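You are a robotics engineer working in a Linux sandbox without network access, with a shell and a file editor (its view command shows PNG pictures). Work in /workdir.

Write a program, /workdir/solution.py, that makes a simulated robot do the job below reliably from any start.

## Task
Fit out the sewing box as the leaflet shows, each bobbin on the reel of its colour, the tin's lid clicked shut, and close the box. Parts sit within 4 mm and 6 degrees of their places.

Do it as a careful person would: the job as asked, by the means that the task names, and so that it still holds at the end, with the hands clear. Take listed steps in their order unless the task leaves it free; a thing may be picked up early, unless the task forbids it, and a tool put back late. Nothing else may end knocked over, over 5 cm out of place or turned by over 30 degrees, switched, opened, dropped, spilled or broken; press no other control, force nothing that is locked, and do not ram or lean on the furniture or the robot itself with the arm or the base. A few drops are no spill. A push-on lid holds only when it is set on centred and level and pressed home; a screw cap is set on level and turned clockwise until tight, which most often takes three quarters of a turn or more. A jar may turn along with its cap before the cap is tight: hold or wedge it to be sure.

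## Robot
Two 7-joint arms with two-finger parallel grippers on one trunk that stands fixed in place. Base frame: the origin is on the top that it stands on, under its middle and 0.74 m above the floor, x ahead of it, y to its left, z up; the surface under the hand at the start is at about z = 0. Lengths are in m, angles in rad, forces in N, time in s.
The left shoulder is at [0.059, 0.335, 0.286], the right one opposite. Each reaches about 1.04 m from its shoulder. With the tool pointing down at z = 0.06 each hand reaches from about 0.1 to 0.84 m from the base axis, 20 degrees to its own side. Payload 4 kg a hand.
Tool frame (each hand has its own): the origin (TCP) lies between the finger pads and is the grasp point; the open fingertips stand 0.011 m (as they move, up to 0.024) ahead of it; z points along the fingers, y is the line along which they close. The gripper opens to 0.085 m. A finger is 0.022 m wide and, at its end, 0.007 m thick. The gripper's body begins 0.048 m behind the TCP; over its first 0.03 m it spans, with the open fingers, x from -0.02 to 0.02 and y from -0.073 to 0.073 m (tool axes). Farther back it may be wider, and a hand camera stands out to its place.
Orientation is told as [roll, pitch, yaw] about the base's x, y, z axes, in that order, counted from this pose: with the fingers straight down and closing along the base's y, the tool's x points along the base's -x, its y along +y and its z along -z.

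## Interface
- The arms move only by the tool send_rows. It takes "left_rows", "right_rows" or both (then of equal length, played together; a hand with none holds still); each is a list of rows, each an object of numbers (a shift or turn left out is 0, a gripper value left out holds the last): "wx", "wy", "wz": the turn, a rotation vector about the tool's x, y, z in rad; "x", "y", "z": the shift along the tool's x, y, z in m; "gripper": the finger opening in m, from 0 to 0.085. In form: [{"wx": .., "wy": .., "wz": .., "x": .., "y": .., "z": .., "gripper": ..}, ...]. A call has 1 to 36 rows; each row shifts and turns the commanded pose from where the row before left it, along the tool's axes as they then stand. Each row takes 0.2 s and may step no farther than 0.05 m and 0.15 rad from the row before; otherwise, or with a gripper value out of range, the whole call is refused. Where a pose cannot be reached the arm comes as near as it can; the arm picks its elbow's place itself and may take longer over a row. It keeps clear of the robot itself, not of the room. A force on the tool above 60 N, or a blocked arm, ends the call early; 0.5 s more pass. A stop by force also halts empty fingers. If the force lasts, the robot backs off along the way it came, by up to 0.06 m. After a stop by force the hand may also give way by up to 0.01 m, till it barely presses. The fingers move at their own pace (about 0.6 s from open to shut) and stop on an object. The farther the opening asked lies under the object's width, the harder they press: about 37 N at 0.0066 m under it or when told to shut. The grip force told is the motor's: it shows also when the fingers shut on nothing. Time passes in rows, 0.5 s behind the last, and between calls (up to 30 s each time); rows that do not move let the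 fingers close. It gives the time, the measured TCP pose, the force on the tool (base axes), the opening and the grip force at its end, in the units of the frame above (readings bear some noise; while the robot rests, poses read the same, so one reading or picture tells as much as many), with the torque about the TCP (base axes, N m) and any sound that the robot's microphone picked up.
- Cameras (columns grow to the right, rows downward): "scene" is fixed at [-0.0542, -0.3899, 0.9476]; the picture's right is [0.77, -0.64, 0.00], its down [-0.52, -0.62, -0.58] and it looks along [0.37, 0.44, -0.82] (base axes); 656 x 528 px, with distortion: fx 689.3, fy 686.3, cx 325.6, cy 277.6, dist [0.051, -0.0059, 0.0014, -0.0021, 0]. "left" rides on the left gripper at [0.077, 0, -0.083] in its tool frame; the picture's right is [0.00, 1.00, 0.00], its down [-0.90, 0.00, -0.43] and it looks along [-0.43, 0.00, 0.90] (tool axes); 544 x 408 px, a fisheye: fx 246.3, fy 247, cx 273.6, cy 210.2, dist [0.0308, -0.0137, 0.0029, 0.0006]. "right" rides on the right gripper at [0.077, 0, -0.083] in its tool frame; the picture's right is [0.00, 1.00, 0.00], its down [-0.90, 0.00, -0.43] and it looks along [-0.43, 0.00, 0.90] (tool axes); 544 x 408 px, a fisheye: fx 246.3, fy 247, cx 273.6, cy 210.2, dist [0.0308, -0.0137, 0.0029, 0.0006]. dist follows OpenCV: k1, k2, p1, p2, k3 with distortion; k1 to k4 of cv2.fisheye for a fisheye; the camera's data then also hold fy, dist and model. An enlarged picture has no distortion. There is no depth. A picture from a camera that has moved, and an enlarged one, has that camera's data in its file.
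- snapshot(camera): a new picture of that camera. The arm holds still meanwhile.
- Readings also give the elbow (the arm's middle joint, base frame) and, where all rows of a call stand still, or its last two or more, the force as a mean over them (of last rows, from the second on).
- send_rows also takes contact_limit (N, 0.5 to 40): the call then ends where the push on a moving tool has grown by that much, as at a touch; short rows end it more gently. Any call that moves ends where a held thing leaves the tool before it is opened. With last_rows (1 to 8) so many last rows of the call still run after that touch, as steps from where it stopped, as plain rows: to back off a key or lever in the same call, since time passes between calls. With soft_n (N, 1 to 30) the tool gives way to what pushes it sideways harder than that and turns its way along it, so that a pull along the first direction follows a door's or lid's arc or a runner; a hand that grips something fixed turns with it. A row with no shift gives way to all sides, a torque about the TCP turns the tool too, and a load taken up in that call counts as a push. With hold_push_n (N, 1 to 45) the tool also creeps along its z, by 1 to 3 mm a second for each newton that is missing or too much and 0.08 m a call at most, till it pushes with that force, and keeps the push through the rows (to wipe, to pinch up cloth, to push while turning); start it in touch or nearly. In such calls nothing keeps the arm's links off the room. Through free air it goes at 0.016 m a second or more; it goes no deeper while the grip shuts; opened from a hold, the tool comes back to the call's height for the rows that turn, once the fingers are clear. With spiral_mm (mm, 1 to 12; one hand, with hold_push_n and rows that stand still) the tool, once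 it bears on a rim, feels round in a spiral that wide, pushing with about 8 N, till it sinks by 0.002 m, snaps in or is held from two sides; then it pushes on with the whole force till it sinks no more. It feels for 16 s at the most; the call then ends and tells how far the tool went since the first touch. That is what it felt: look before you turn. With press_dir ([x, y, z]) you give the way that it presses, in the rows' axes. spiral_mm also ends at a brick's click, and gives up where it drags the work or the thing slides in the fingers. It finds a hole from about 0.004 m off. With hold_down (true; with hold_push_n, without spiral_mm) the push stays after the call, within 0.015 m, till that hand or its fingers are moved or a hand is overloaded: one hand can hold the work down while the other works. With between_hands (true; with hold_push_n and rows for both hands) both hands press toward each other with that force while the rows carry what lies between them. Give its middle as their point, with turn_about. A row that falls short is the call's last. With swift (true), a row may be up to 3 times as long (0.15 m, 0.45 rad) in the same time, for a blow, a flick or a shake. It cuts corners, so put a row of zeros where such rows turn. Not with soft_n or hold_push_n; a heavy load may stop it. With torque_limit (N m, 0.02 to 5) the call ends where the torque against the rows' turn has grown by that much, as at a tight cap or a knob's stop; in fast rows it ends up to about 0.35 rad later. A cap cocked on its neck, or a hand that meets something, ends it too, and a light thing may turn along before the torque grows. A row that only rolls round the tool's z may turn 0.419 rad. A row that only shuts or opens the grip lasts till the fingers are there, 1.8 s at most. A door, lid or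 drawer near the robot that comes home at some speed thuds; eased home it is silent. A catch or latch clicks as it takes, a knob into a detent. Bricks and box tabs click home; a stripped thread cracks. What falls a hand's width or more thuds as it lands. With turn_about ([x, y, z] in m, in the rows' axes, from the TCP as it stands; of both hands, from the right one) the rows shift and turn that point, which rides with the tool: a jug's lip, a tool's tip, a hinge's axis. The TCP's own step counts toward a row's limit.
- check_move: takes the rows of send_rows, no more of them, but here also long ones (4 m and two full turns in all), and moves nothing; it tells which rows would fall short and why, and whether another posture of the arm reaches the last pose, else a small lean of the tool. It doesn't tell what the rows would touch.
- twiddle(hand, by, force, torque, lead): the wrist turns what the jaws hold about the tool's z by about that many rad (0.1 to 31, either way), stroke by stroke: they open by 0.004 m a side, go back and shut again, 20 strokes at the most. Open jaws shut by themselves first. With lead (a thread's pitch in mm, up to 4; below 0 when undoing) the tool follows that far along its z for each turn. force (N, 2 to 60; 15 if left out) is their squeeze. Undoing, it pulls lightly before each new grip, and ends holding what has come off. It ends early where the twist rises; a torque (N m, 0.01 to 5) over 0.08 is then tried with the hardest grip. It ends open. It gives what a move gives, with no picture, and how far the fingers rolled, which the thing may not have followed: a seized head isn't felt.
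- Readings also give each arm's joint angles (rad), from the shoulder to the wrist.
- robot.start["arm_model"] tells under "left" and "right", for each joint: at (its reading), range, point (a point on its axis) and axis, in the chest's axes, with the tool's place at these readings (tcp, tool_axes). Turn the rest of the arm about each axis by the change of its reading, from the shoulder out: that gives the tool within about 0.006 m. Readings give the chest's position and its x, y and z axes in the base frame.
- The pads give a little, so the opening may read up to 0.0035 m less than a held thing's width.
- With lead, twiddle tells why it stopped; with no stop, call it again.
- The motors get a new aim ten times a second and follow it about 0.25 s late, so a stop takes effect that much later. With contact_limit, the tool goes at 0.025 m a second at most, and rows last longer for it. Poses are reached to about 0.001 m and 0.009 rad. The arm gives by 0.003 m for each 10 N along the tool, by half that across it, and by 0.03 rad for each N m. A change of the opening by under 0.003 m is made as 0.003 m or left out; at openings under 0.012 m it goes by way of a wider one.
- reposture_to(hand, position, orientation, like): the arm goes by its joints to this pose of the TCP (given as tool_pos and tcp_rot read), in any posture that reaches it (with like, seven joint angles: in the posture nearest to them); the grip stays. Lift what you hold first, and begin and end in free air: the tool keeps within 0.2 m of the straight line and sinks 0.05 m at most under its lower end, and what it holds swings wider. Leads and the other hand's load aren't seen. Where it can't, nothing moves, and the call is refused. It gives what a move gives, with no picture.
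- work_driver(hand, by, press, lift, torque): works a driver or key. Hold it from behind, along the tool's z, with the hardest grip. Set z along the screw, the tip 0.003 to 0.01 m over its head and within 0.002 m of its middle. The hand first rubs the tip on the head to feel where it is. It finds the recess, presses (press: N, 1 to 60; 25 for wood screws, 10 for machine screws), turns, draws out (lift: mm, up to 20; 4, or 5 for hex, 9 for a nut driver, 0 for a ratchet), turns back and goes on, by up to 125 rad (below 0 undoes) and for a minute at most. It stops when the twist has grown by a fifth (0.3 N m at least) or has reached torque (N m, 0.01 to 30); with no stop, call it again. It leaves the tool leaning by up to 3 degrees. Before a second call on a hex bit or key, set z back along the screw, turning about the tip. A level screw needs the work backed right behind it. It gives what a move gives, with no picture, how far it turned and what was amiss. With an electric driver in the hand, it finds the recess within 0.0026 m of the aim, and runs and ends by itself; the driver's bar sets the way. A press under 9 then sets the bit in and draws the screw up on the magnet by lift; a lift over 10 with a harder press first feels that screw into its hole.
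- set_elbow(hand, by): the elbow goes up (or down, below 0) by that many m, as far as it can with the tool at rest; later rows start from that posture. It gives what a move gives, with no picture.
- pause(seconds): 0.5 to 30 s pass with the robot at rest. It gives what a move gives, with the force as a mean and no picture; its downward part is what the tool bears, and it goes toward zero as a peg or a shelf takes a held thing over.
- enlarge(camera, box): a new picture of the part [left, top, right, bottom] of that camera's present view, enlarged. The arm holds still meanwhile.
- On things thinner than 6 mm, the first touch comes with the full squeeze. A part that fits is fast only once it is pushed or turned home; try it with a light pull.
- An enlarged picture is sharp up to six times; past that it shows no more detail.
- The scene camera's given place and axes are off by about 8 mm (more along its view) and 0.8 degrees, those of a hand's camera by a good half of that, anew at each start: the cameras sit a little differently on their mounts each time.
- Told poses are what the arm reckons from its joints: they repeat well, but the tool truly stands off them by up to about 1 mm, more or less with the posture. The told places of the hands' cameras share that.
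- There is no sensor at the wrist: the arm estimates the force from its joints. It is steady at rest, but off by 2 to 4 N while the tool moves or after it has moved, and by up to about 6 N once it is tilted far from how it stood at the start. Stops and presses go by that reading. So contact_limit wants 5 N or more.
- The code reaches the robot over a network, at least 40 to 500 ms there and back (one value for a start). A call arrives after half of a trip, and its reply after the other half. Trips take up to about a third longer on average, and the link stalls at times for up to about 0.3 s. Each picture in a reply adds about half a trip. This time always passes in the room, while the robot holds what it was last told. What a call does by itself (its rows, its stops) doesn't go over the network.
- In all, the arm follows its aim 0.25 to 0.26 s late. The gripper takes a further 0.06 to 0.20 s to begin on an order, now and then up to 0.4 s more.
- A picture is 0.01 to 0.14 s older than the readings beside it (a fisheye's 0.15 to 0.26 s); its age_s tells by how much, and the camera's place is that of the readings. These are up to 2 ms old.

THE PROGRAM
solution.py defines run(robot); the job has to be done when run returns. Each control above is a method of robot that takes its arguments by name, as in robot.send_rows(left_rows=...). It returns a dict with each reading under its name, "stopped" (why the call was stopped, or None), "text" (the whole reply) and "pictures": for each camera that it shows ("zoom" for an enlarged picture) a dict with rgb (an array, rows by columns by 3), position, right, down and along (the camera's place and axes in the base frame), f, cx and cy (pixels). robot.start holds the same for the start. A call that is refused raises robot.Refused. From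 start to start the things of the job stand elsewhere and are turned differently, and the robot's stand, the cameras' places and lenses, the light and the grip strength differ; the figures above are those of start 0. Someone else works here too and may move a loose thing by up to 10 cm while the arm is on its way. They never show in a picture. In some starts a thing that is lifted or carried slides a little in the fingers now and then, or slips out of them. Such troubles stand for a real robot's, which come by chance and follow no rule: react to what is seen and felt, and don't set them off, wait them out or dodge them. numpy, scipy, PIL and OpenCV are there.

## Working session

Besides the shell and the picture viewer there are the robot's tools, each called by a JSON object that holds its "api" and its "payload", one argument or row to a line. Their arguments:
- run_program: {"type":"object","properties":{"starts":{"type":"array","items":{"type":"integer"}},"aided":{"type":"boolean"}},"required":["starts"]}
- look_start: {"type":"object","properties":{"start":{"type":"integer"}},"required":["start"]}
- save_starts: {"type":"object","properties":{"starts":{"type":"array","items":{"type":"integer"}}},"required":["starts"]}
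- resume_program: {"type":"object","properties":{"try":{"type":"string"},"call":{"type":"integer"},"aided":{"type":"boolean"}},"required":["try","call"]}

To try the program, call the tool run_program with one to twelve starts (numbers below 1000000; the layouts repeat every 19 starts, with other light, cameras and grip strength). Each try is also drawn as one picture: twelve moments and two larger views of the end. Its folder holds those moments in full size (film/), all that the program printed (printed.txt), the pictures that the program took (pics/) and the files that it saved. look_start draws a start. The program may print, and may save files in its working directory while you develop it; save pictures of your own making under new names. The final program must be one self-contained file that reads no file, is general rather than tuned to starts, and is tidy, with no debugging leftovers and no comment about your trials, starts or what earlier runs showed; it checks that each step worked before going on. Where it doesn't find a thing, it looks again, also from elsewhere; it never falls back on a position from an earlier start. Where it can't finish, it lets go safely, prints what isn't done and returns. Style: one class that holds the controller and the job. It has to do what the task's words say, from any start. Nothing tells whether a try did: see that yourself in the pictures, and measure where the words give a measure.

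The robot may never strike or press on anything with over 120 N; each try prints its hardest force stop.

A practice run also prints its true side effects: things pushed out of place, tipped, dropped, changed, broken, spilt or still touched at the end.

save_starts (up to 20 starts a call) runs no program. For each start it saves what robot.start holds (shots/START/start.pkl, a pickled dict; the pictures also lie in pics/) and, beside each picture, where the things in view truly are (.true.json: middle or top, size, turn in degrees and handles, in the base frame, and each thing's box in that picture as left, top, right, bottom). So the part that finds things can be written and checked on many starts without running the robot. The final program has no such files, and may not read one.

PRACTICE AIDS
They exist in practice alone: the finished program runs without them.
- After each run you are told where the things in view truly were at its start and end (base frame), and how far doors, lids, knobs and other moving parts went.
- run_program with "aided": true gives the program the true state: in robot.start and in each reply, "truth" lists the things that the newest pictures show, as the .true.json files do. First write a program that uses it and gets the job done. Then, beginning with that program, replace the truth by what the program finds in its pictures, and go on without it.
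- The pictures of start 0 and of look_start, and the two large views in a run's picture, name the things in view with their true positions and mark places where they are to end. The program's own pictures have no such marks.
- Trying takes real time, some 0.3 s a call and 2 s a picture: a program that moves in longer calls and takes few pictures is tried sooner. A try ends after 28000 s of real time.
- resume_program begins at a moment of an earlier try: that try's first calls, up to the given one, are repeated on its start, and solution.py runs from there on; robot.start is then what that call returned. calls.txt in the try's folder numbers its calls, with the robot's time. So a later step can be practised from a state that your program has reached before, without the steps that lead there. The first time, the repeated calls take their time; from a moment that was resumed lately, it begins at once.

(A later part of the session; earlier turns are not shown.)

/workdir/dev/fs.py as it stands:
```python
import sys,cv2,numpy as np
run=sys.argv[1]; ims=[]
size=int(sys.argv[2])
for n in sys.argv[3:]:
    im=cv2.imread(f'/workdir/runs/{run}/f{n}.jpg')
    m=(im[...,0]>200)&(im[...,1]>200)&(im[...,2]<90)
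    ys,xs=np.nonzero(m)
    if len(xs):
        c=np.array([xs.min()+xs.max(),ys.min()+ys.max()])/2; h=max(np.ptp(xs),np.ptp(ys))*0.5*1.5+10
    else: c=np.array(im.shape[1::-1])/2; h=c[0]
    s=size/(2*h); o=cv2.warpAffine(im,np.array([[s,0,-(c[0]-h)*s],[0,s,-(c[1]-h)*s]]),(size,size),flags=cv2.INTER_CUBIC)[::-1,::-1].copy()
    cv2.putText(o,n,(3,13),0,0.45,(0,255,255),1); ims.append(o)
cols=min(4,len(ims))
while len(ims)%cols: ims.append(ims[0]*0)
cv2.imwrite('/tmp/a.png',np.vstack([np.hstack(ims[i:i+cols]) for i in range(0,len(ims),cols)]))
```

View /tmp/a.png

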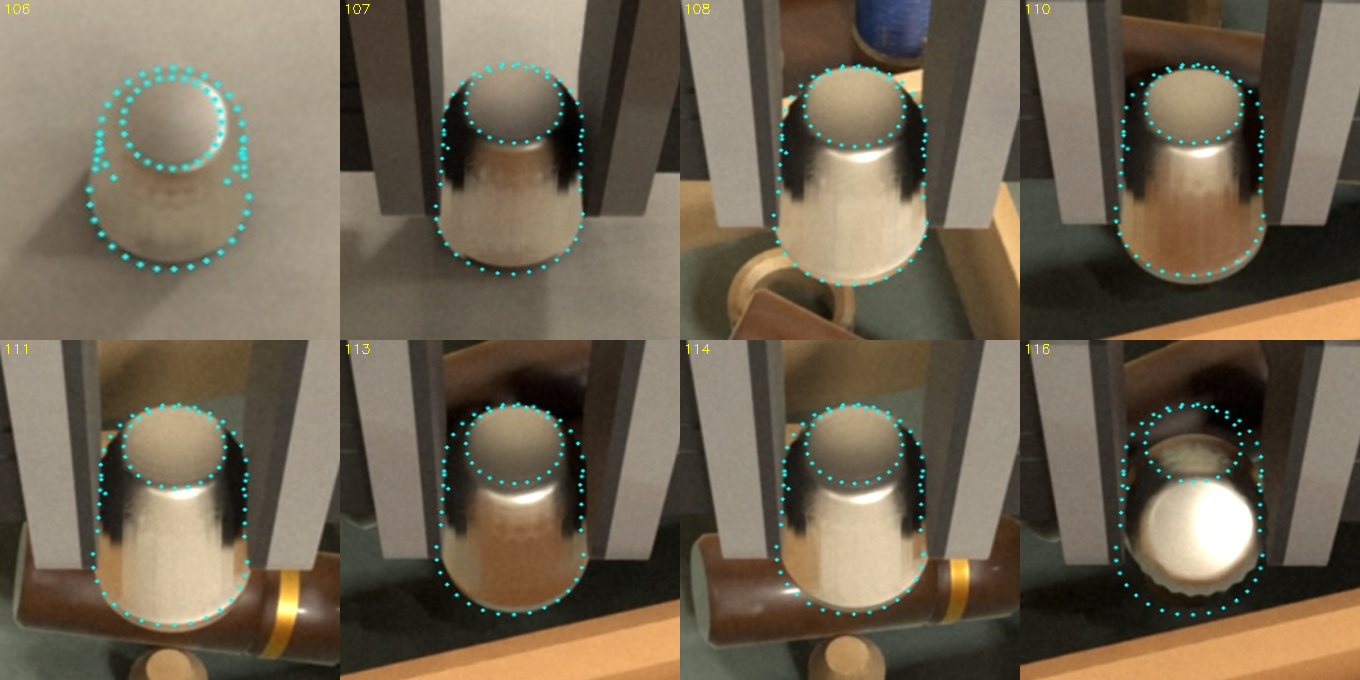

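```bash
cd /workdir && sed -n 757,832p runs/021_start23/log.txt | grep -v "check left ok\|check right ok\|routes" | cut -c1-200
```

```text
=== needle case t=990.9 real=1585
  plan needle case right [ 0.465  0.209  0.048  0.     0.    -2.962] [ 0.265  0.183  0.057  0.     0.    -3.141] 1.15
   [996.8] r 16  [ 0.4642  0.2089  0.1269  0.003  -0.004  -2.965 ] F [0.1, -0.5, -1.2] w 0.0284 J [ 0.9  1.1 -0.   0. ]  
  fit#94 needle case [ 0.1 -0.5  0.   0.   0.   0. ] [0.64] at [464.9 208.5   0. ] -79.72
   [999.1] r 3  [ 0.4654  0.2085  0.103  -0.002   0.004  -2.963 ] F [-0.1, 0.7, -1.2] w 0.0284 J [ 0.9  1.1 -0.   0. ]  
   [1002.4] r 12 {'contac': 7} [ 0.4651  0.2084  0.0482 -0.002   0.004  -2.963 ] F [0.2, 0.5, -2.2] w 0.0284 J [ 0.9  1.1 -0.   0. ]  
   [1004.0] r 2  [ 0.4651  0.2083  0.0481 -0.002   0.004  -2.963 ] F [0.7, 0.3, -1.9] w 0.0176 J [ 0.9  1.1 -0.   0. ]  
  fit#95 needle case [-0.3  0.1  0.   0.   0.   0. ] [0.44] at [464.7 208.5  -0. ] -79.72
   [1007.1] r 8  [ 0.4652  0.2085  0.1387  0.002  -0.002  -2.964 ] F [0.8, 0.3, -1.9] w 0.0176 J [ 0.9  1.  -0.   0. ]  
   [1010.1] r 8  [ 0.2647  0.1834  0.1537 -0.002   0.     -3.138 ] F [1.3, 0.5, -1.2] w 0.0176 J [ 1.2  0.7  0.  -0. ]  
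  fit#96 needle case [ 0.  -0.3  0.8  0.1 -0.3  0. ] [0.47] at [264.1 183.9 104.8] -89.75
  grip 0.47 0.57 [-7.3  0.2 -0.4] [0.002 0.212 0.001]
  SLID
  fit#97 box [ 0.1  0.7 -0.2  0.   0.   1. ] [0.78] at [285.  183.8  -0.2] -89.89
   [1014.5] r 7  [ 0.2621  0.1828  0.0752  0.      0.215  -3.142 ] F [-0.4, -1.0, -2.9] w 0.0176 J [1.4 0.8 0.1 0.1]  
   [1016.8] r 7 {'contac': 9} [ 0.2623  0.1836  0.0669  0.      0.215  -3.142 ] F [1.1, 0.2, -0.3] w 0.0176 J [1.4 0.8 0.1 0.1]  
  lower 10 [ 0.1  0.3  0.2  0.3 -1.  -1. ]
   [1020.3] r 13  [ 0.2632  0.1832  0.0673 -0.002   0.215  -3.142 ] F [1.7, 1.0, 0.6] w 0.0176 J [1.4 0.8 0.1 0.1]  
   [1022.5] r 8 {'contac': 9} [ 0.262   0.1834  0.0669  0.      0.218  -3.1412] F [-0.2, 0.4, 0.2] w 0.0176 J [1.4 0.8 0.2 0.1] STOP row 7 (right hand): touch 
  lower 0 [-0.2  0.1  9.7  0.3  2.  -0.2]
   [1026.3] r 15  [ 0.2625  0.1837  0.0668  0.001   0.215  -3.14  ] F [-1.2, -1.5, 3.0] w 0.0176 J [1.4 0.8 0.2 0.1]  
   [1028.3] r 8 {'contac': 9} [ 0.2621  0.1838  0.0667  0.002   0.22   -3.142 ] F [-0.8, 0.2, -0.7] w 0.0176 J [1.4 0.8 0.2 0.1] STOP row 6 (right hand): touch 
  lower 0 [-0.1  0.5  9.5  2.3  4.  -1. ]
   [1033.4] r 21  [ 0.2624  0.1834  0.0668 -0.002   0.215  -3.138 ] F [-1.1, 0.2, 1.9] w 0.0176 J [1.4 0.8 0.1 0.1]  
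   [1035.4] r 8 {'contac': 9} [ 0.2625  0.1835  0.0669  0.002   0.218  -3.142 ] F [0.5, -0.7, 0.4] w 0.0176 J [1.4 0.8 0.2 0.1] STOP row 5 (right hand): touch 
  lower 0 [ 0.3  0.2  9.7  2.3  2.  -1. ]
  fit#98 needle case [-0.3 -0.2  0.6  0.2 -1.1  0. ] [0.55] at [265.1 184.   17.1] -89.98
  grip 0.55 0.6 [-0.2  0.2 -0.7] [0.    0.001 0.   ]
  rise 9.7 [0.4 0.1]
   [1038.6] r 7  [ 0.263   0.1828  0.0984  0.      0.218  -3.14  ] F [0.3, -0.2, -0.6] w 0.0176 J [1.4 0.7 0.2 0.1]  
  fit#99 needle case [ 0.1 -0.3 -0.5  2.6 -1.7  0. ] [0.52] at [265.7 183.6  49.8] -89.81
  grip 0.52 0.57 [-0.1  0.4  0.5] [0.003 0.002 0.001]
  fit#100 box [-0.7  0.1  0.4  0.   0.   0.6] [0.89] at [284.3 183.9   0.2] -89.86
   [1041.9] r 3  [ 0.2613  0.1833  0.0743 -0.002   0.211  -3.1412] F [-0.2, 0.3, -0.7] w 0.0176 J [1.4 0.8 0.1 0.1]  
   [1044.1] r 7 {'contac': 9} [ 0.2616  0.1834  0.0668 -0.002   0.211  -3.1412] F [0.6, 0.3, 0.4] w 0.0176 J [1.4 0.8 0.2 0.1]  
  lower 10 [ 0.1 -0.  -0.3 -1.7 -5.  -0.8]
   [1047.6] r 13  [ 0.262   0.1831  0.0669  0.002   0.218  -3.14  ] F [1.1, 0.7, -1.0] w 0.0176 J [1.4 0.8 0.2 0.1]  
   [1049.6] r 8 {'contac': 9} [ 0.261   0.1837  0.0665  0.004   0.217  -3.14  ] F [-0.7, -0.8, -0.6] w 0.0176 J [1.4 0.8 0.2 0.1] STOP row 6 (right hand): touch 
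  lower 0 [-0.5  0.3  8.9  4.3  1.   0.4]
   [1053.6] r 15  [ 0.2611  0.1836  0.0665  0.      0.218  -3.14  ] F [-0.3, 1.0, 2.9] w 0.0176 J [1.4 0.8 0.2 0.1]  
   [1055.6] r 7 {'contac': 9} [ 0.261   0.1835  0.0665 -0.002   0.215  -3.1432] F [0.4, 0.3, -0.5] w 0.0176 J [1.4 0.8 0.2 0.1] STOP row 5 (right hand): touch 
  lower 0 [-0.5  0.1  8.9 -1.7 -1.  -2.8]
   [1060.7] r 21  [ 0.2614  0.1834  0.0665 -0.003   0.215  -3.1432] F [-1.0, 0.7, 1.9] w 0.0176 J [1.4 0.8 0.2 0.1]  
   [1062.5] r 7 {'contac': 9} [ 0.2614  0.1835  0.0666 -0.002   0.215  -3.1432] F [0.0, 0.1, -1.4] w 0.0176 J [1.4 0.8 0.2 0.1] STOP row 5 (right hand): touch 
  lower 0 [-0.1  0.1  9.  -1.7 -1.  -2.8]
  fit#101 needle case [-0.2 -0.4  1.3 -2.  -2.6  0. ] [0.52] at [264.1 184.3  16.2] -90.02
  grip 0.52 0.57 [ 0.   0.3 -1.3] [-0.002  0.003 -0.   ]
  rise 9.0 [-0.2  0.2]
   [1068.0] r 7  [ 0.2617  0.1831  0.0976 -0.002   0.215  -3.1432] F [0.3, 0.6, -0.6] w 0.0176 J [1.4 0.7 0.2 0.1]  
  fit#102 needle case [-0.3  0.   0.9 -0.5 -1.5  0. ] [0.48] at [264.2 183.6  47.6] -90.0
  grip 0.48 0.57 [-8.9 -0.4 -4.7] [-0.002  0.22  -0.   ]
  SLID
  fit#103 box [ 0.3 -0.1 -0.1  0.   0.  -0.5] [0.87] at [284.6 183.8   0.1] -89.89
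   [1071.0] r 3  [ 0.2581  0.1832  0.0795  0.      0.431  -3.137 ] F [-0.2, 1.7, -1.5] w 0.0176 J [1.6 0.8 0.3 0.3]  
   [1073.3] r 7 {'contac': 9} [ 0.2594  0.183   0.0711  0.      0.431  -3.137 ] F [1.2, -0.3, -0.4] w 0.0176 J [1.6 0.8 0.3 0.3]  
  lower 10 [ 0.5 -0.6 -0.6  3.2 -4.9  4.8]
   [1076.7] r 13  [ 0.2591  0.184   0.0716 -0.007   0.436  -3.138 ] F [0.3, 1.0, -2.0] w 0.0176 J [1.6 0.8 0.3 0.3]  
   [1079.2] r 8 {'contac': 9} [ 0.2587  0.1843  0.0656 -0.009   0.44   -3.142 ] F [-1.2, -0.2, 4.2] w 0.0176 J [1.6 0.8 0.3 0.3]  
  lower 0 [-0.2  0.7  3.4 -5.8  4.1 -0.2]
   [1082.9] r 14  [ 0.2583  0.1847  0.0654 -0.007   0.438  -3.14  ] F [-1.1, 0.9, 5.8] w 0.0176 J [1.6 0.8 0.3 0.3]  
   [1084.3] r 3 {'contac': 9} [ 0.258   0.1846  0.0652 -0.009   0.438  -3.14  ] F [-2.7, 0.0, 10.9] w 0.0176 J [1.6 0.8 0.3 0.3]  
  lower 0 [-0.9  1.   3.  -5.8  2.1  1.8]
   [1089.2] r 20  [ 0.2572  0.1853  0.0648 -0.007   0.434  -3.1452] F [-3.5, 0.9, 12.1] w 0.0176 J [1.6 0.8 0.3 0.3]  
   [1090.7] r 3 {'contac': 9} [ 0.257   0.1852  0.0646 -0.01    0.435  -3.1432] F [-5.4, 0.6, 15.6] w 0.0176 J [1.6 0.8 0.3 0.3]  
  lower 0 [-1.9  1.6  2.4 -6.8 -0.9 -1.4]
  fit#104 needle case [ 0.4  0.2 -0.1  0.8  6.7  0. ] [0.52] at [263.2 185.6  11.1] -89.79
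  grip 0.52 0.57 [ 0.6 -0.1  0.3] [ 0.001 -0.007  0.   ]
  rise 2.4 [-2.   1.9]
   [1093.9] r 2  [ 0.2566  0.1847  0.0645 -0.009   0.433  -3.1432] F [1.2, 0.3, -0.4] w 0.0256 J [1.6 0.8 0.3 0.3]  
   [1096.2] r 7  [ 0.2265  0.1817  0.1272  0.003   0.435  -3.138 ] F [0.4, -0.4, -1.4] w 0.0256 J [1.7 0.7 0.3 0.3]  
  fit#105 needle case [0.4 1.  0.  0.  0.  0. ] [0.34] at [265.  184.7   8.4] -89.89
  placed [ 0.4  1.  -0. ]
```

```bash
cd /workdir && python3 dev/fs.py 021_start23 340 094 095 096 098 099 102 104 105
```

```text
(no output)
```

View /tmp/a.png

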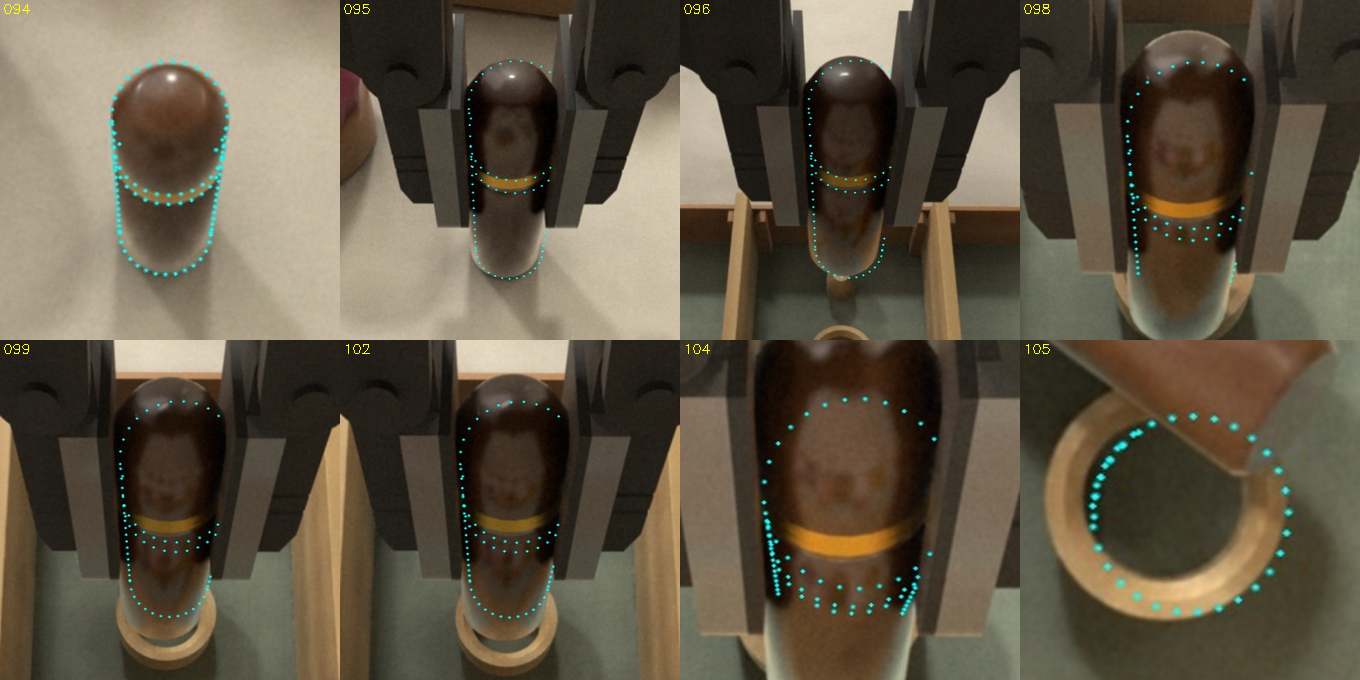

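```bash
cd /workdir && sed -n 1577,1760p runs/021_start23/log.txt | grep -v "check left ok\|check right ok" | cut -c1-200 | awk '{k=$1" "$2; if (c[k]++<4) print}' | head -40; du -sh runs; ls runs/021_start23/pics | wc -l; ls runs | wc -l
```

```text
=== button tin t=2253.0 real=3216
  plan button tin right [ 0.088 -0.014  0.037  0.    -0.25  -3.142] [ 0.254  0.101  0.046  0.    -0.25  -1.041] 3.09
  sweep [5, -8, 5, 4]
  plan button tin left [ 0.088 -0.014  0.037  0.    -0.25   3.142] [ 0.254  0.103  0.046  0.    -0.25   1.053] 3.13
  sweep [5, -8, 5, 4]
  plan button tin right [ 0.088 -0.014  0.037  0.    -0.25  -3.142] [ 0.252  0.103  0.046  0.    -0.25  -3.921] 3.74
  sweep [5, -8, 4, 2]
  plan button tin left [ 0.088 -0.014  0.037  0.    -0.25   3.142] [ 0.252  0.103  0.046  0.    -0.25   2.362] 3.85
  sweep [5, -8, 4, 2]
  sweep [6, -8, 1, 2]
  sweep [2, -8, 5, 4]
  sweep [12, -8, 7, 5]
  sweep [16, -8, 7, 5]
  sweep [17, -8, 7, 5]
  sweep [10, -8, 7, 5]
  sweep [7, -8, 3, 4]
  sweep [2, -8, 5, 4]
  sweep [12, -8, 4, 3]
  sweep [12, -8, 4, 3]
  sweep [12, -8, 3, 4]
  sweep [8, -8, 9, 10]
  sweep [8, -8, 9, 10]
  sweep [8, -8, 9, 10]
  sweep [8, -8, 9, 10]
  sweep [7, -8, 8, 9]
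  sweep [7, -8, 8, 9]
  sweep [6, -8, 4, 5]
  sweep [7, -8, 8, 9]
  sweep [6, -8, 4, 5]
  sweep [6, -8, 4, 5]
   [2287.9] r 17  [ 0.4211 -0.2809  0.3769  0.      0.002  -0.803 ] F [1.1, -0.2, -1.9] w 0.0533 J [-0.2  0.1 -0.4  0.1]  
   [2290.6] r 9  [ 0.3008 -0.5504  0.3493 -0.003   0.005  -1.295 ] F [0.6, -0.3, -1.1] w 0.0533 J [-0.7  0.   0.1 -0. ]  
  TROUBLE the button tin lies where it can't be gripped 
=== button tin t=2290.6 real=3371
   [2296.1] r 20  [ 0.1498 -0.0489  0.2009  0.     -0.005  -3.6652] F [0.6, -0.6, -0.8] w 0.0853 J [-0.9 -0.8 -1.3 -0.8]  
3.7G	runs
852
52
```

```bash
cd /workdir && for f in runs/01[4-9]*/log.txt runs/02*/log.txt; do awk -v r=$(basename $(dirname $f)) '/^=== /{p=$2" "$3} /^  grip /{g=$0} /^  SLID/{print r, p, g}' $f; done | cut -c1-120 | sed 's/t=[0-9.]*//' | head -70
```

```text
014_start4 peg rail   grip [0.47 0.46 0.45 0.46 0.4 ] [np.float64(-3.0), np.float64(-4.3), np.float64(-5.7), np.float64(
014_start4 peg rail   grip [0.47 0.4  0.42 0.44 0.36 0.4  0.36 0.41 0.45 0.41 0.35 0.46 0.39 0.46 0.41 0.32 0.46 0.35 0.
014_start4 peg rail   grip [0.46 0.45 0.38 0.46 0.35 0.41 0.42 0.39 0.43 0.39 0.41 0.43 0.42 0.38 0.4  0.41 0.4  0.41 0.
014_start5 long divider   grip [0.71 0.76 0.59 0.79 0.53 0.7  0.83 0.59 0.78 0.53 0.8  0.83 0.63 0.77 0.57 0.8  0.83 0.6
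014_start5 long divider   grip [0.75 0.78 0.58 0.73 0.51 0.72 0.78 0.62 0.71 0.54 0.75 0.73 0.62 0.68 0.57 0.74 0.7  0.7
014_start5 long divider   grip [0.74 0.76 0.61 0.76 0.56 0.71 0.73 0.69 0.74 0.55 0.75 0.71 0.68 0.72 0.57 0.75 0.68 0.6
015_start6 yellow bobbin   grip 0.64 0.71 [-1.3 -0.2 -1.2] [ 0.     0.054 -0.   ]
015_start6 blue bobbin   grip 0.7 0.75 [ 0.1  1.3 -1.9] [ 0.048 -0.001 -0.   ]
015_start7 red bobbin   grip 0.57 0.65 [-1.6  0.5 -1.6] [ 0.001  0.064 -0.   ]
015_start7 yellow bobbin   grip 0.63 0.68 [-0.6  1.5 -1.1] [0.048 0.013 0.   ]
015_start7 green bobbin   grip 0.59 0.69 [ 0.1 -1.9 -1.4] [-0.045 -0.026 -0.   ]
015_start7 purple bobbin   grip 0.64 0.69 [-1.5  0.3 -1. ] [ 0.027  0.047 -0.   ]
015_start8 long divider   grip 0.77 0.89 [ 0.5 -1.6 -7. ] [-0.049  0.001  0.006]
015_start8 long divider   grip 0.83 0.88 [ 0.  -1.4  1.1] [-0.018  0.002 -0.003]
015_start8 long divider   grip 0.89 0.94 [-0.2  0.4  1.3] [0.012 0.002 0.   ]
015_start8 right short   grip 0.82 0.87 [ 0.3 -0.3 -2.7] [ 0.006  0.001 -0.004]
015_start8 red bobbin   grip 0.55 0.63 [ 1.3  0.2 -1.3] [ 0.001 -0.056  0.   ]
015_start8 yellow bobbin   grip 0.69 0.77 [ 2.1  0.2 -1.9] [ 0.013 -0.052  0.   ]
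015_start8 green bobbin   grip 0.6 0.68 [-1.4 -0.2 -1.4] [0.    0.053 0.   ]
015_start8 blue bobbin   grip 0.55 0.6 [-0.1 -2.1 -0.8] [-0.055 -0.     0.   ]
015_start8 purple bobbin   grip 0.54 0.62 [ 0.1 -1.3 -1.3] [-0.058 -0.     0.   ]
015_start8 needle case   grip 0.64 0.73 [-1.2  0.4 -1.4] [ 0.002  0.041 -0.   ]
015_start9 blue bobbin   grip 0.63 0.7 [ 1.  -1.4 -1.3] [-0.059 -0.002 -0.   ]
017_start1 long divider   grip 0.76 0.85 [ 0.6  0.1 -6.3] [-0.002  0.001  0.001]
017_start1 left short   grip 0.7 0.77 [-1.9 -0.1 -0.9] [-0.03   0.003  0.003]
017_start1 green bobbin   grip 0.55 0.64 [ 1.8 -0.2  2.1] [-0.    0.03  0.  ]
017_start1 thimble    grip 0.0 0.49 [-1.2  0.6 14.2] [-0.   0.2 -0. ]
017_start1 thimble    grip 0.19 0.52 [ -4.9  -0.5 -13.2] [ 0.001  0.205 -0.   ]
017_start1 thimble    grip 0.42 0.51 [-1.4 -4.4  0.5] [ 0.    -0.208  0.   ]
017_start13 thimble    grip 0.46 0.58 [-0.8  0.5  3. ] [-0.002  0.052  0.001]
017_start13 pincushion    grip 0.31 0.37 [ 2.1 -1.6 -1.1] [-0.068 -0.067 -0.   ]
017_start14 pincushion    grip 0.2 0.36 [-0.4  0.1 -3.8] [ 0.031  0.029 -0.   ]
017_start3 left short   grip 0.61 0.82 [ 1.5 -0.  -4.6] [ 0.008  0.    -0.001]
017_start6 long divider   grip 0.81 0.86 [-0.2 -0.3  1.9] [-0.004 -0.002 -0.001]
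017_start6 pincushion    grip 0.32 0.4 [ 1.8 -1.7 16.3] [-0.07  -0.068 -0.   ]
017_start6 pincushion    grip 0.31 0.37 [0.5 0.1 1.5] [-0.141 -0.139 -0.001]
017_start6 pincushion    grip 0.32 0.38 [ 0.5 -0.5 13.5] [0.07 0.07 0.  ]
017_start6 pincushion    grip 0.4 0.5 [-3.1  1.7 16.7] [-0.138 -0.139 -0.001]
017_start9 pincushion    grip 0.43 0.51 [0.5 1.7 2.1] [ 0.09  -0.053  0.   ]
017_start9 pincushion    grip 0.38 0.43 [-0.2 -1.6 -1.6] [-0.076  0.046 -0.   ]
020_start15 purple reel   grip 0.42 0.73 [-0.6 -0.2 -3.7] [-0.     0.005 -0.   ]
020_start15 yellow bobbin   grip 0.36 0.65 [-0.3  0.3  4.2] [ 0.049  0.014 -0.   ]
020_start15 box lid   grip 0.74 0.79 [-0.5 -0.5 -3.6] [-0.    -0.001 -0.005]
020_start16 left short   grip 0.78 0.86 [-1.   0.3 -2.8] [ 0.015  0.003 -0.007]
020_start16 left short   grip 0.76 0.83 [1.3 0.1 1.5] [-0.005 -0.002  0.   ]
020_start9 purple bobbin   grip 0.68 0.74 [ 0.2 -0.8  3. ] [-0.001  0.     0.   ]
020_start9 thimble    grip 0.38 0.55 [-1.5 -0.7  1.7] [ 0.     0.088 -0.   ]
021_start23 needle case   grip 0.47 0.57 [-7.3  0.2 -0.4] [0.002 0.212 0.001]
021_start23 needle case   grip 0.48 0.57 [-8.9 -0.4 -4.7] [-0.002  0.22  -0.   ]
021_start23 thimble    grip 0.51 0.58 [-1.   0.   4.1] [0.013 0.051 0.   ]
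021_start23 thimble    grip 0.5 0.56 [-2.1  0.5 -3. ] [ 0.025  0.101 -0.   ]
021_start23 thimble    grip 0.46 0.56 [ 1.4 -1.3  3.1] [-0.026 -0.093  0.   ]
021_start24 box lid   grip 0.69 0.76 [-0.3 -0.4 -5.6] [-0.005  0.002 -0.002]
021_start26 peg rail   grip 0.82 0.87 [-0.3 -1.1  0.1] [-0.014  0.002 -0.006]
021_start26 tin lid   grip 0.19 0.62 [ 0.8  0.3 -4.7] [0.008 0.004 0.   ]
021_start29 peg rail   grip 0.94 0.99 [-0.7  0.  -1.9] [-0.003 -0.     0.   ]
021_start29 blue reel   grip 0.45 0.72 [-0.8 -0.4 -3.5] [ 0. -0.  0.]
021_start30 box lid   grip 0.84 0.89 [-0.1  0.8  0.3] [-0.012  0.001  0.001]
021_start31 right short   grip 0.85 0.9 [ 0.2  0.5 -2.5] [0.005 0.    0.004]
021_start31 peg rail   grip 0.45 0.8 [ 0.9 -0.6 -6.6] [-0.003 -0.004  0.027]
021_start31 red reel   grip 0.46 0.71 [-0.2 -0.2 -3.1] [ 0.005  0.003 -0.   ]
021_start31 red bobbin   grip 0.44 0.64 [-1.8  1.7 -9. ] [ 0.08  0.08 -0.  ]
```

```bash
cd /workdir && cat > dev/st.py <<'EOF'
import re,glob,collections,numpy as np,sys
D=collections.defaultdict(lambda:collections.defaultdict(list))
for f in sorted(glob.glob('runs/0*/log.txt')):
    if f[5:8]<sys.argv[1]: continue
    L=open(f).read().split('\n')
    for i,l in enumerate(L):
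        m=re.match(r'  fit#(\d+) ([a-z ]+) \[.*\] \[([0-9. na]+)\] at',l)
        if not m: continue
        n=m[2].split()[-1] if 'lid' not in m[2] else m[2]
        try: s=np.nanmean([float(x) for x in m[3].split()])
        except: continue
        nxt=L[i+1]
        if nxt.startswith('  placed'): D[n]['placed'].append((s,f[5:-8],m[1]))
        elif nxt.startswith('  grip'): D[n]['grip'].append((s,f[5:-8],m[1]))
        elif len(m[3].split())==2 and 'fit#' in nxt+L[i-1]: D[n]['insp'].append((s,f[5:-8],m[1]))
        elif i and re.match(r'   \[[0-9.]+\] [lr] 2  ',L[i-1]): D[n]['closed'].append((s,f[5:-8],m[1]))
        else: D[n]['track'].append((s,f[5:-8],m[1]))
for n in D:
    for k in ('track','placed','insp'):
        v=sorted(D[n][k])
        if v: print(f'{n:9s}{k:7s}{len(v):4d}',np.round(np.percentile([x[0] for x in v],[10,50]),2),[(round(float(a),2),b.replace('_start','_'),c) for a,b,c in v[:3]])
EOF
python3 dev/st.py 017 2>/dev/null
```

```text
divider  track   116 [0.69 0.79] [(0.47, '017_3', '16'), (0.49, '018_6', '52'), (0.52, '018_6', '13')]
divider  placed   60 [0.8  0.88] [(0.75, '020_16', '7'), (0.76, '020_16', '23'), (0.77, '021_27', '15')]
divider  insp     45 [0.77 0.86] [(0.64, '020_1', '127'), (0.71, '021_26', '129'), (0.76, '020_16', '125')]
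box      track   493 [0.75 0.83] [(0.62, '021_27', '113'), (0.68, '017_3', '21'), (0.69, '017_6', '142')]
rail     track    24 [0.87 0.92] [(0.22, '017_13', '26'), (0.83, '021_27', '25'), (0.87, '017_3', '24')]
rail     placed   19 [0.82 0.89] [(0.81, '020_16', '30'), (0.81, '021_26', '30'), (0.82, '021_27', '31')]
rail     insp     15 [0.63 0.7 ] [(0.59, '021_26', '130'), (0.62, '021_27', '128'), (0.66, '020_17', '128')]
reel     track   105 [0.76 0.8 ] [(0.7, '020_3', '38'), (0.73, '017_1', '37'), (0.74, '017_3', '49')]
reel     placed   94 [0.71 0.77] [(0.39, '020_3', '61'), (0.62, '017_13', '44'), (0.64, '021_27', '43')]
reel     insp     75 [0.56 0.64] [(0.51, '020_16', '129'), (0.52, '021_27', '133'), (0.53, '020_17', '133')]
bobbin   track   112 [0.53 0.62] [(0.05, '017_6', '72'), (0.05, '017_9', '85'), (0.45, '021_27', '80')]
bobbin   placed   89 [0.46 0.53] [(0.41, '021_27', '85'), (0.42, '021_24', '67'), (0.44, '020_1', '81')]
bobbin   insp     75 [0.51 0.58] [(0.46, '017_9', '140'), (0.47, '020_1', '139'), (0.47, '020_16', '135')]
case     track    19 [0.54 0.61] [(0.53, '020_16', '92'), (0.53, '021_29', '91'), (0.54, '020_1', '94')]
case     placed   17 [0.62 0.7 ] [(0.34, '021_23', '105'), (0.61, '021_27', '97'), (0.63, '021_30', '97')]
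case     insp     15 [0.63 0.7 ] [(0.6, '020_1', '141'), (0.63, '021_27', '139'), (0.64, '021_26', '141')]
thimble  track    24 [0.18 0.45] [(0.09, '021_23', '170'), (0.1, '021_23', '192'), (0.12, '021_23', '127')]
thimble  placed   16 [0.56 0.62] [(0.43, '021_23', '198'), (0.56, '021_26', '103'), (0.57, '020_1', '105')]
thimble  insp     15 [0.64 0.71] [(0.62, '020_1', '142'), (0.63, '020_17', '140'), (0.66, '021_27', '140')]
pincushiontrack    18 [0.34 0.42] [(0.31, '018_6', '6'), (0.32, '020_17', '104'), (0.35, '020_16', '104')]
pincushionplaced   16 [0.32 0.43] [(0.32, '020_16', '109'), (0.32, '020_17', '109'), (0.33, '020_1', '111')]
pincushioninsp     15 [0.49 0.6 ] [(0.44, '020_16', '141'), (0.46, '020_9', '161'), (0.54, '020_1', '143')]
tin      track    31 [0.61 0.64] [(0.01, '017_14', '109'), (0.58, '021_26', '110'), (0.58, '021_27', '110')]
tin      placed   15 [0.55 0.63] [(0.54, '021_24', '115'), (0.55, '020_15', '118'), (0.55, '021_26', '117')]
tin      insp     15 [0.65 0.8 ] [(0.61, '021_26', '144'), (0.64, '021_30', '142'), (0.67, '021_24', '142')]
tin lid  track    15 [0.44 0.49] [(0.43, '020_16', '116'), (0.44, '017_6', '145'), (0.44, '020_17', '116')]
tin lid  placed   15 [0.51 0.54] [(0.18, '021_30', '122'), (0.51, '020_15', '125'), (0.52, '020_1', '124')]
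tin lid  insp     15 [0.45 0.52] [(0.43, '021_26', '145'), (0.45, '017_14', '143'), (0.46, '021_27', '143')]
box lid  track    15 [0.75 0.78] [(0.73, '021_24', '144'), (0.75, '021_27', '144'), (0.75, '021_31', '146')]
box lid  placed   15 [0.75 0.79] [(0.72, '021_27', '148'), (0.74, '021_26', '150'), (0.77, '017_9', '151')]
```

```bash
cd /workdir && grep -n -A22 "=== tin lid" runs/021_start30/log.txt | grep -v "check left ok\|check right ok\|routes" | cut -c1-170 | sed -n 14,22p; grep -n -B12 -A3 "fit#122" runs/021_start30/log.txt | cut -c1-170; python3 dev/fs.py 021_start30 400 120 121 122
```

```text
765-  fit#120 button tin [-0.   1.1  0.   0.   0.  -0. ] [0.65] at [257.8 254.9   7.5] -248.29
766-   [1239.5] r 6  [ 0.2587  0.255   0.064  -0.002   0.     -3.8062] F [0.5, 0.1, 0.1] w 0.0504 J [ 1.3  1.   0.1 -0.1]  
767-   [1244.0] r 17 {'contac': 12} [ 0.2586  0.2557  0.0534 -0.004   0.     -3.8082] F [-1.1, -3.3, 9.1] w 0.0504 J [ 1.3  1.   0.1 -0.1]  
768-  fit#121 tin lid [-1.1 -0.1  0.6  3.2 -8.4  0. ] [0.63] at [257.2 256.5  30. ] -248.18
769-  grip 0.63 0.68 [-0.8  0.8 -0.6] [-0.009 -0.001 -0.   ]
770-  rise 2.3 [-0.6 -0.6]
--
786:=== tin lid t=1283.4 real=1782
788-   [1290.8] r 28  [ 0.2926  0.193   0.1976  0.003   0.005  -4.1832] F [-1.3, -0.4, -1.8] w 0.0852 J [ 1.2  0.7  0.1 -0.1]  
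767-   [1244.0] r 17 {'contac': 12} [ 0.2586  0.2557  0.0534 -0.004   0.     -3.8082] F [-1.1, -3.3, 9.1] w 0.0504 J [ 1.3  1.   0.1 -0.1]  
768-  fit#121 tin lid [-1.1 -0.1  0.6  3.2 -8.4  0. ] [0.63] at [257.2 256.5  30. ] -248.18
769-  grip 0.63 0.68 [-0.8  0.8 -0.6] [-0.009 -0.001 -0.   ]
770-  rise 2.3 [-0.6 -0.6]
771-   [1247.2] r 2  [ 0.2584  0.2558  0.0532  0.      0.001  -3.8062] F [-0.6, -1.0, -0.1] w 0.0584 J [ 1.3  1.   0.1 -0.1]  
772-   [1249.7] r 7  [ 0.2583  0.2552  0.1277  0.      0.     -3.8062] F [-0.1, -0.2, -1.7] w 0.0584 J [ 1.3  0.9  0.1 -0.1]  
773-   [1251.1] r 2  [ 0.2576  0.2554  0.1155  0.002   0.002  -3.8062] F [1.1, -0.2, -0.1] w 0.0 J [ 1.3  0.9  0.1 -0.1]  
774-   [1253.3] r 6  [ 0.2578  0.2547  0.0727  0.002   0.002  -3.8062] F [-2.1, -0.3, -1.4] w 0.0 J [ 1.3  0.9  0.1 -0.1]  
775-   [1257.0] r 12 {'contac': 7} [ 0.2582  0.2557  0.0685 -0.003   0.     -3.8062] F [-1.9, -1.1, -2.2] w 0.0 J [ 1.3  0.9  0.1 -0.1] STOP row 12 (right hand): touch 
776-   [1258.6] r 3 {'hold_p': 32} [ 0.259   0.2577  0.0669 -0.01   -0.002  -3.8062] F [-4.3, -7.9, 23.0] w 0.0 J [ 1.3  1.   0.1 -0.1]  heard: snap
777-   [1261.0] r 7  [ 0.2581  0.2552  0.1304 -0.003   0.     -3.8072] F [-0.6, -2.6, -2.3] w 0.0 J [ 1.3  0.9  0.1 -0.1]  
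778-   [1263.0] r 2  [ 0.258   0.2552  0.13   -0.003   0.     -3.8072] F [-0.6, -2.6, -2.3] w 0.0604 J [ 1.3  0.9  0.1 -0.1]  
779:  fit#122 tin lid [ 2.3 -0.1  0.   0.   0.   0. ] [0.18] at [260.1 254.9  28.5] -248.29
780-  placed [-2.1  0.9  0. ]
781-  TROUBLE the tin lid doesn't sit in its place 
782-   [1265.4] r 2  [ 0.2579  0.2552  0.13   -0.003   0.     -3.8072] F [-0.6, -2.6, -2.4] w 0.0684 J [ 1.3  0.9  0.1 -0.1]  
```

View /tmp/a.png

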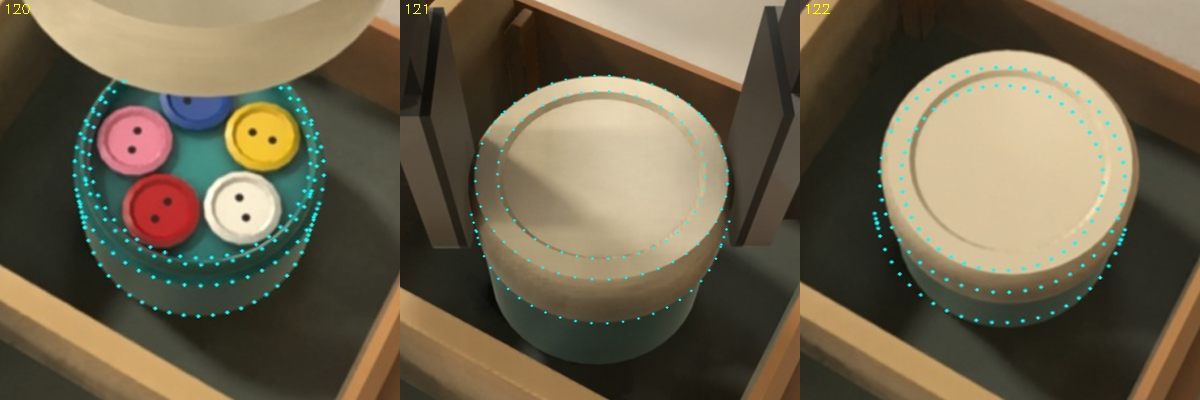

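```bash
cd /workdir && sed -n 745,764p runs/021_start30/log.txt | grep -v "check left ok\|check right ok\|routes" | cut -c1-150 | grep -v "^   \["; sed -n 783,812p runs/021_start30/log.txt | grep -v "check left ok\|check right ok\|routes\|^   \[" | cut -c1-150; grep "fit#14[0-9]" runs/021_start30/log.txt | cut -c1-130; grep -h "hold_p" runs/02*/log.txt | cut -c1-150
```

```text
  fit#115 button tin [0.4 0.  0.  0.  0.  0. ] [0.63] at [257.7 254.6   8.3] -248.28
  placed [-0.4  0.1  0. ]
=== tin lid t=1209.7 real=1711
  plan tin lid right [ 0.589 -0.139  0.023  0.     0.    -3.927] [ 0.258  0.255  0.052  0.     0.    -3.81 ] 1.15
  fit#116 tin lid [-0.3 -1.5  0.   0.   0.   0. ] [0.56] at [ 589.2 -140.7    0. ] -255.0
  fit#117 tin lid [-0.6  0.   0.   0.   0.   0. ] [0.63] at [ 588.2 -141.1    0. ] -255.0
  fit#118 tin lid [-0.3  0.3  0.6  1.8 -6.8  0. ] [0.58] at [255.9 255.  105.2] -248.07
  grip 0.58 0.63 [-0.5  0.  -0.6] [-0.007 -0.002 -0.   ]
  fit#119 box [ 0.1 -0.7 -0.8  0.   0.  -0.1] [0.83] at [253.3 165.   -0.8] -248.29
=== tin lid t=1283.4 real=1782
  survey4 8 views
  guess tin lid 0.52 [260. 257.  40.] 0.02
  survey5 3 views
  examined tin lid 0.3 0.4 [0.54] 0.34 393 False [259. 258.  38.] 0.01
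  examined tin lid 0.18 0.27 [0.56] 0.23 330 False [259. 258.  35.] 3.11
  fit#140 thimble [-0.1  0.6  0.   0.   0.  -0. ] [0.72 0.76] at [305.3 187.3   8.6] -248.25
  fit#141 pincushion [-1.3  0.4  0.   0.   0.  -0. ] [0.61 0.51] at [316.3 103.5   8.6] -248.25
  fit#142 button tin [ 2.1  3.3  0.   0.   0.  -0. ] [0.6  0.67] at [260.  258.7   8.6] -248.25
  fit#143 tin lid [1.9 2.2 0.  0.  0.  0. ] [0.33 0.66] at [259.7 257.6  29.6] -248.25
  fit#144 box lid [ 0.2 -0.2  0.   0.   0.  -0.2] [0.88] at [104.5 501.1   0. ] -184.72
  fit#145 box lid [-1.7 -0.2  0.   0.   0.   1.7] [0.65] at [102.9 500.9   0. ] -184.62
  fit#146 box lid [-0.2 -0.1 -0.4  1.5 -3.9 -4. ] [0.84] at [252.3 166.6 106. ] -248.04
  fit#147 box lid [  0.1  -0.1  -0.4   0.6 -11.7  -1. ] [0.84] at [252.7 167.6  24.7] -248.21
  fit#148 box lid [-0.  -0.1  0.4 -1.  -3.  -0.4] [0.83] at [252.9 167.   58.7] -248.22
  fit#149 box lid [ 0.5 -0.2  0.1 -0.5 -9.8 -2.7] [0.84] at [253.2 167.2  23.5] -248.15
   [1361.7] r 3 {'hold_p': 32} [ 0.2498  0.1013  0.0663  0.004   0.     -1.555 ] F [-1.9, -8.5, 29.6] w 0.0 J [ 1.1  0.7 -0.1  0.1]  heard: snap
   [1191.3] r 3 {'hold_p': 32} [ 0.246   0.1454  0.0673 -0.002  -0.003  -4.1922] F [-5.1, -8.7, 28.1] w 0.0 J [ 1.2  0.7  0.1 -0.1]  heard: snap
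   [1215.5] r 3 {'hold_p': 32} [ 0.2477  0.1123  0.0666  0.      0.002  -1.629 ] F [-3.8, -6.3, 28.9] w 0.0 J [ 1.1  0.7 -0.1  0.1]  heard: snap
   [1038.4] l 3 {'hold_p': 32} [ 0.2739  0.0123  0.0664 -0.002  -0.002   1.536 ] F [-3.3, 5.7, 30.1] w 0.0 J [ 0.7  0.6 -0.3  0.3]  heard: snap
   [1143.2] r 3 {'hold_p': 32} [ 0.2517  0.1051  0.0666 -0.004  -0.003  -4.1882] F [-3.2, -5.8, 29.7] w 0.0 J [ 1.3  0.7  0.2 -0.2]  heard: snap
   [1066.8] l 3 {'hold_p': 32} [ 0.2504  0.1043  0.0665 -0.004   0.002   1.571 ] F [-3.7, 2.9, 32.1] w 0.0 J [ 0.6  0.5 -0.3  0.4]  heard: snap
   [1312.5] r 3 {'hold_p': 32} [ 0.2885  0.1167  0.0668 -0.005   0.002  -4.0542] F [-5.8, -6.4, 29.3] w 0.0 J [ 1.2  0.7  0.2 -0.2]  heard: snap
   [1218.8] r 3 {'hold_p': 32} [ 0.256   0.0123  0.0679 -0.004   0.     -3.8952] F [-5.2, -7.3, 31.3] w 0.0 J [ 1.3  0.6  0.3 -0.3]  
   [1221.3] r 3 {'hold_p': 32} [ 0.145   0.2002  0.067  -0.003  -0.002  -3.1662] F [-0.3, -7.9, 28.0] w 0.0 J [ 1.4  0.8  0.  -0. ]  heard: snap
   [1258.6] r 3 {'hold_p': 32} [ 0.259   0.2577  0.0669 -0.01   -0.002  -3.8062] F [-4.3, -7.9, 23.0] w 0.0 J [ 1.3  1.   0.1 -0.1]  heard: snap
   [1186.9] r 3 {'hold_p': 32} [ 0.2485  0.1054  0.0666  0.001  -0.003  -4.1942] F [-4.9, -6.8, 29.6] w 0.0 J [ 1.7  0.9  0.9 -0.8]  head pan, tilt: [
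```

```bash
cd /workdir && cat > dev/st2.py <<'EOF'
import re,glob,collections,numpy as np,sys
D=collections.defaultdict(list)
for f in sorted(glob.glob('runs/0*/log.txt')):
    if f[5:8]<sys.argv[1]: continue
    for l in open(f):
        m=re.match(r'  fit#(\d+) ([a-z ]+) \[(.*)\] \[([0-9.]+ +[0-9.]+) *\] at',l)
        if m:
            v=[float(x) for x in m[3].split()]
            D[m[2].split()[-1] if 'lid' not in m[2] else m[2]].append((round(float(np.hypot(*v[:2])),1),f[5:-8].replace('_start','_')))
for n,v in D.items(): print(n,np.median([x[0] for x in v]),sorted(v)[::-1][:6])
EOF
python3 dev/st2.py 017; ls runs/021_start30; grep -B4 -A2 "hold_p" runs/020_start1/log.txt runs/020_start16/log.txt | cut -d- -f2- | cut -c1-130
```

```text
divider 0.8 [(1.9, '018_6'), (1.5, '020_1'), (1.4, '021_27'), (1.4, '021_27'), (1.4, '020_9'), (1.4, '017_13')]
rail 0.8 [(1.2, '021_27'), (1.1, '020_9'), (1.1, '020_17'), (0.9, '021_30'), (0.9, '021_29'), (0.9, '017_9')]
reel 1.0 [(2.5, '020_17'), (2.1, '020_1'), (1.9, '021_29'), (1.9, '020_9'), (1.8, '017_9'), (1.7, '021_29')]
bobbin 1.0 [(2.8, '017_6'), (2.5, '021_29'), (2.4, '020_16'), (2.2, '021_31'), (2.0, '017_9'), (1.9, '020_17')]
case 0.6 [(1.3, '021_29'), (1.1, '020_1'), (0.8, '020_9'), (0.8, '020_17'), (0.6, '021_30'), (0.6, '021_24')]
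thimble 0.4 [(0.9, '020_1'), (0.8, '021_26'), (0.8, '020_17'), (0.6, '021_30'), (0.6, '021_27'), (0.5, '021_29')]
pincushion 1.2 [(2.2, '017_13'), (2.1, '021_31'), (1.8, '017_9'), (1.7, '017_6'), (1.4, '021_30'), (1.4, '021_27')]
tin 1.85 [(3.9, '021_30'), (2.5, '020_15'), (2.3, '017_6'), (2.2, '021_27'), (2.1, '020_17'), (2.0, '021_26')]
tin lid 1.2 [(2.9, '021_30'), (2.7, '021_27'), (2.6, '020_1'), (2.5, '020_17'), (1.8, '017_13'), (1.6, '017_9')]
calls.txt
f001.jpg
f002.jpg
f003.jpg
f004.jpg
f005.jpg
f006.jpg
f007.jpg
f008.jpg
f009.jpg
f010.jpg
f011.jpg
f012.jpg
f013.jpg
f014.jpg
f015.jpg
f016.jpg
f017.jpg
f018.jpg
f019.jpg
f020.jpg
f021.jpg
f022.jpg
f023.jpg
f024.jpg
f025.jpg
f026.jpg
f027.jpg
f028.jpg
f029.jpg
f030.jpg
f031.jpg
f032.jpg
f033.jpg
f034.jpg
f035.jpg
f036.jpg
f037.jpg
f038.jpg
f039.jpg
f040.jpg
f041.jpg
f042.jpg
f043.jpg
f044.jpg
f045.jpg
f046.jpg
f047.jpg
f048.jpg
f049.jpg
f050.jpg
f051.jpg
f052.jpg
f053.jpg
f054.jpg
f055.jpg
f056.jpg
f057.jpg
f058.jpg
f059.jpg
f060.jpg
f061.jpg
f062.jpg
f063.jpg
f064.jpg
f065.jpg
f066.jpg
f067.jpg
f068.jpg
f069.jpg
f070.jpg
f071.jpg
f072.jpg
f073.jpg
f074.jpg
f075.jpg
f076.jpg
f077.jpg
f078.jpg
f079.jpg
f080.jpg
f081.jpg
f082.jpg
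f083.jpg
f084.jpg
f085.jpg
f086.jpg
f087.jpg
f088.jpg
f089.jpg
f090.jpg
f091.jpg
f092.jpg
f093.jpg
f094.jpg
f095.jpg
f096.jpg
f097.jpg
f098.jpg
f099.jpg
f100.jpg
f101.jpg
f102.jpg
f103.jpg
f104.jpg
f105.jpg
f106.jpg
f107.jpg
f108.jpg
f109.jpg
f110.jpg
f111.jpg
f112.jpg
f113.jpg
f114.jpg
f115.jpg
f116.jpg
f117.jpg
f118.jpg
f119.jpg
f120.jpg
f121.jpg
f122.jpg
f123.jpg
f124.jpg
f125.jpg
f125b.jpg
f126.jpg
f126b.jpg
f127.jpg
f127b.jpg
f128.jpg
f128b.jpg
f129.jpg
f129b.jpg
f130.jpg
f130b.jpg
f131.jpg
f131b.jpg
f132.jpg
f132b.jpg
f133.jpg
f133b.jpg
f134.jpg
f134b.jpg
f135.jpg
f135b.jpg
f136.jpg
f136b.jpg
f137.jpg
f137b.jpg
f138.jpg
f138b.jpg
f139.jpg
f139b.jpg
f140.jpg
f140b.jpg
f141.jpg
f141b.jpg
f142.jpg
f142b.jpg
f143.jpg
f143b.jpg
f144.jpg
f145.jpg
f146.jpg
f147.jpg
f148.jpg
f149.jpg
f150.jpg
film
film.png
log.txt
pics
printed.txt
solution.py
state_00196.7.pkl
state_00261.4.pkl
state_00334.3.pkl
state_00411.0.pkl
state_00474.5.pkl
state_00528.9.pkl
state_00571.9.pkl
state_00623.2.pkl
state_00666.8.pkl
state_00714.8.pkl
state_00767.4.pkl
state_00805.6.pkl
state_00843.9.pkl
state_00941.6.pkl
state_00981.7.pkl
state_01022.2.pkl
state_01062.9.pkl
state_01102.2.pkl
state_01154.1.pkl
state_01209.7.pkl
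state_01283.4.pkl
state_01354.0.pkl
state_01472.5.pkl
survey0.pkl
survey1.pkl
survey2.pkl
survey3.pkl
survey4.pkl
survey5.pkl
   [1354.4] r 7  [ 0.2499  0.1007  0.1337  0.004   0.004  -1.555 ] F [0.0, -1.4, -1.5] w 0.0591 J [ 1.1  0.6 -0.1  0.1]  
   [1355.9] r 2  [ 0.2501  0.1004  0.116   0.002   0.     -1.555 ] F [-0.3, -2.0, 0.3] w 0.0 J [ 1.1  0.6 -0.1  0.1]  
   [1357.8] r 6  [ 0.2498  0.1006  0.0739  0.002   0.     -1.555 ] F [0.4, -1.8, -0.4] w 0.0 J [ 1.1  0.7 -0.1  0.1]  
   [1360.5] r 12 {'contac': 7} [ 0.2497  0.1003  0.0683  0.002   0.     -1.555 ] F [0.2, -2.4, 2.3] w 0.0 J [ 1.1  0.7 -0.1  0.1] 
1.555 ] F [-1.9, -8.5, 29.6] w 0.0 J [ 1.1  0.7 -0.1  0.1]  heard: snap
   [1363.8] r 7  [ 0.2496  0.0999  0.1323  0.002   0.     -1.555 ] F [0.1, -1.2, -1.5] w 0.0 J [ 1.1  0.6 -0.1  0.1]  
   [1365.5] r 2  [ 0.2496  0.0999  0.1321  0.002   0.     -1.555 ] F [0.1, -1.2, -1.4] w 0.0601 J [ 1.1  0.6 -0.1  0.1]  
-
   [1208.1] r 7  [ 0.2467  0.112   0.1295 -0.007   0.     -1.629 ] F [0.1, -0.6, -0.2] w 0.0587 J [ 1.1  0.6 -0.1  0.1]  
   [1209.7] r 2  [ 0.2474  0.1112  0.1154 -0.002  -0.002  -1.628 ] F [-0.4, -0.2, 1.4] w 0.0 J [ 1.1  0.6 -0.1  0.1]  
   [1211.5] r 6  [ 0.2477  0.1115  0.073  -0.002  -0.002  -1.628 ] F [0.6, 1.4, 1.4] w 0.0 J [ 1.1  0.7 -0.1  0.1]  
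   [1214.3] r 12 {'contac': 7} [ 0.247   0.1119  0.0682 -0.002  -0.002  -1.628 ] F [-0.5, 0.5, 0.9] w 0.0 J [ 1.1  0.7 -0.1  0.1] 
1.629 ] F [-3.8, -6.3, 28.9] w 0.0 J [ 1.1  0.7 -0.1  0.1]  heard: snap
   [1217.5] r 7  [ 0.2476  0.1121  0.1316 -0.002   0.     -1.629 ] F [-0.3, 1.0, 0.9] w 0.0 J [ 1.1  0.6 -0.1  0.1]  
   [1219.0] r 2  [ 0.2476  0.1122  0.1316 -0.002   0.     -1.629 ] F [-0.2, 0.9, 0.7] w 0.0605 J [ 1.1  0.6 -0.1  0.1]  
```

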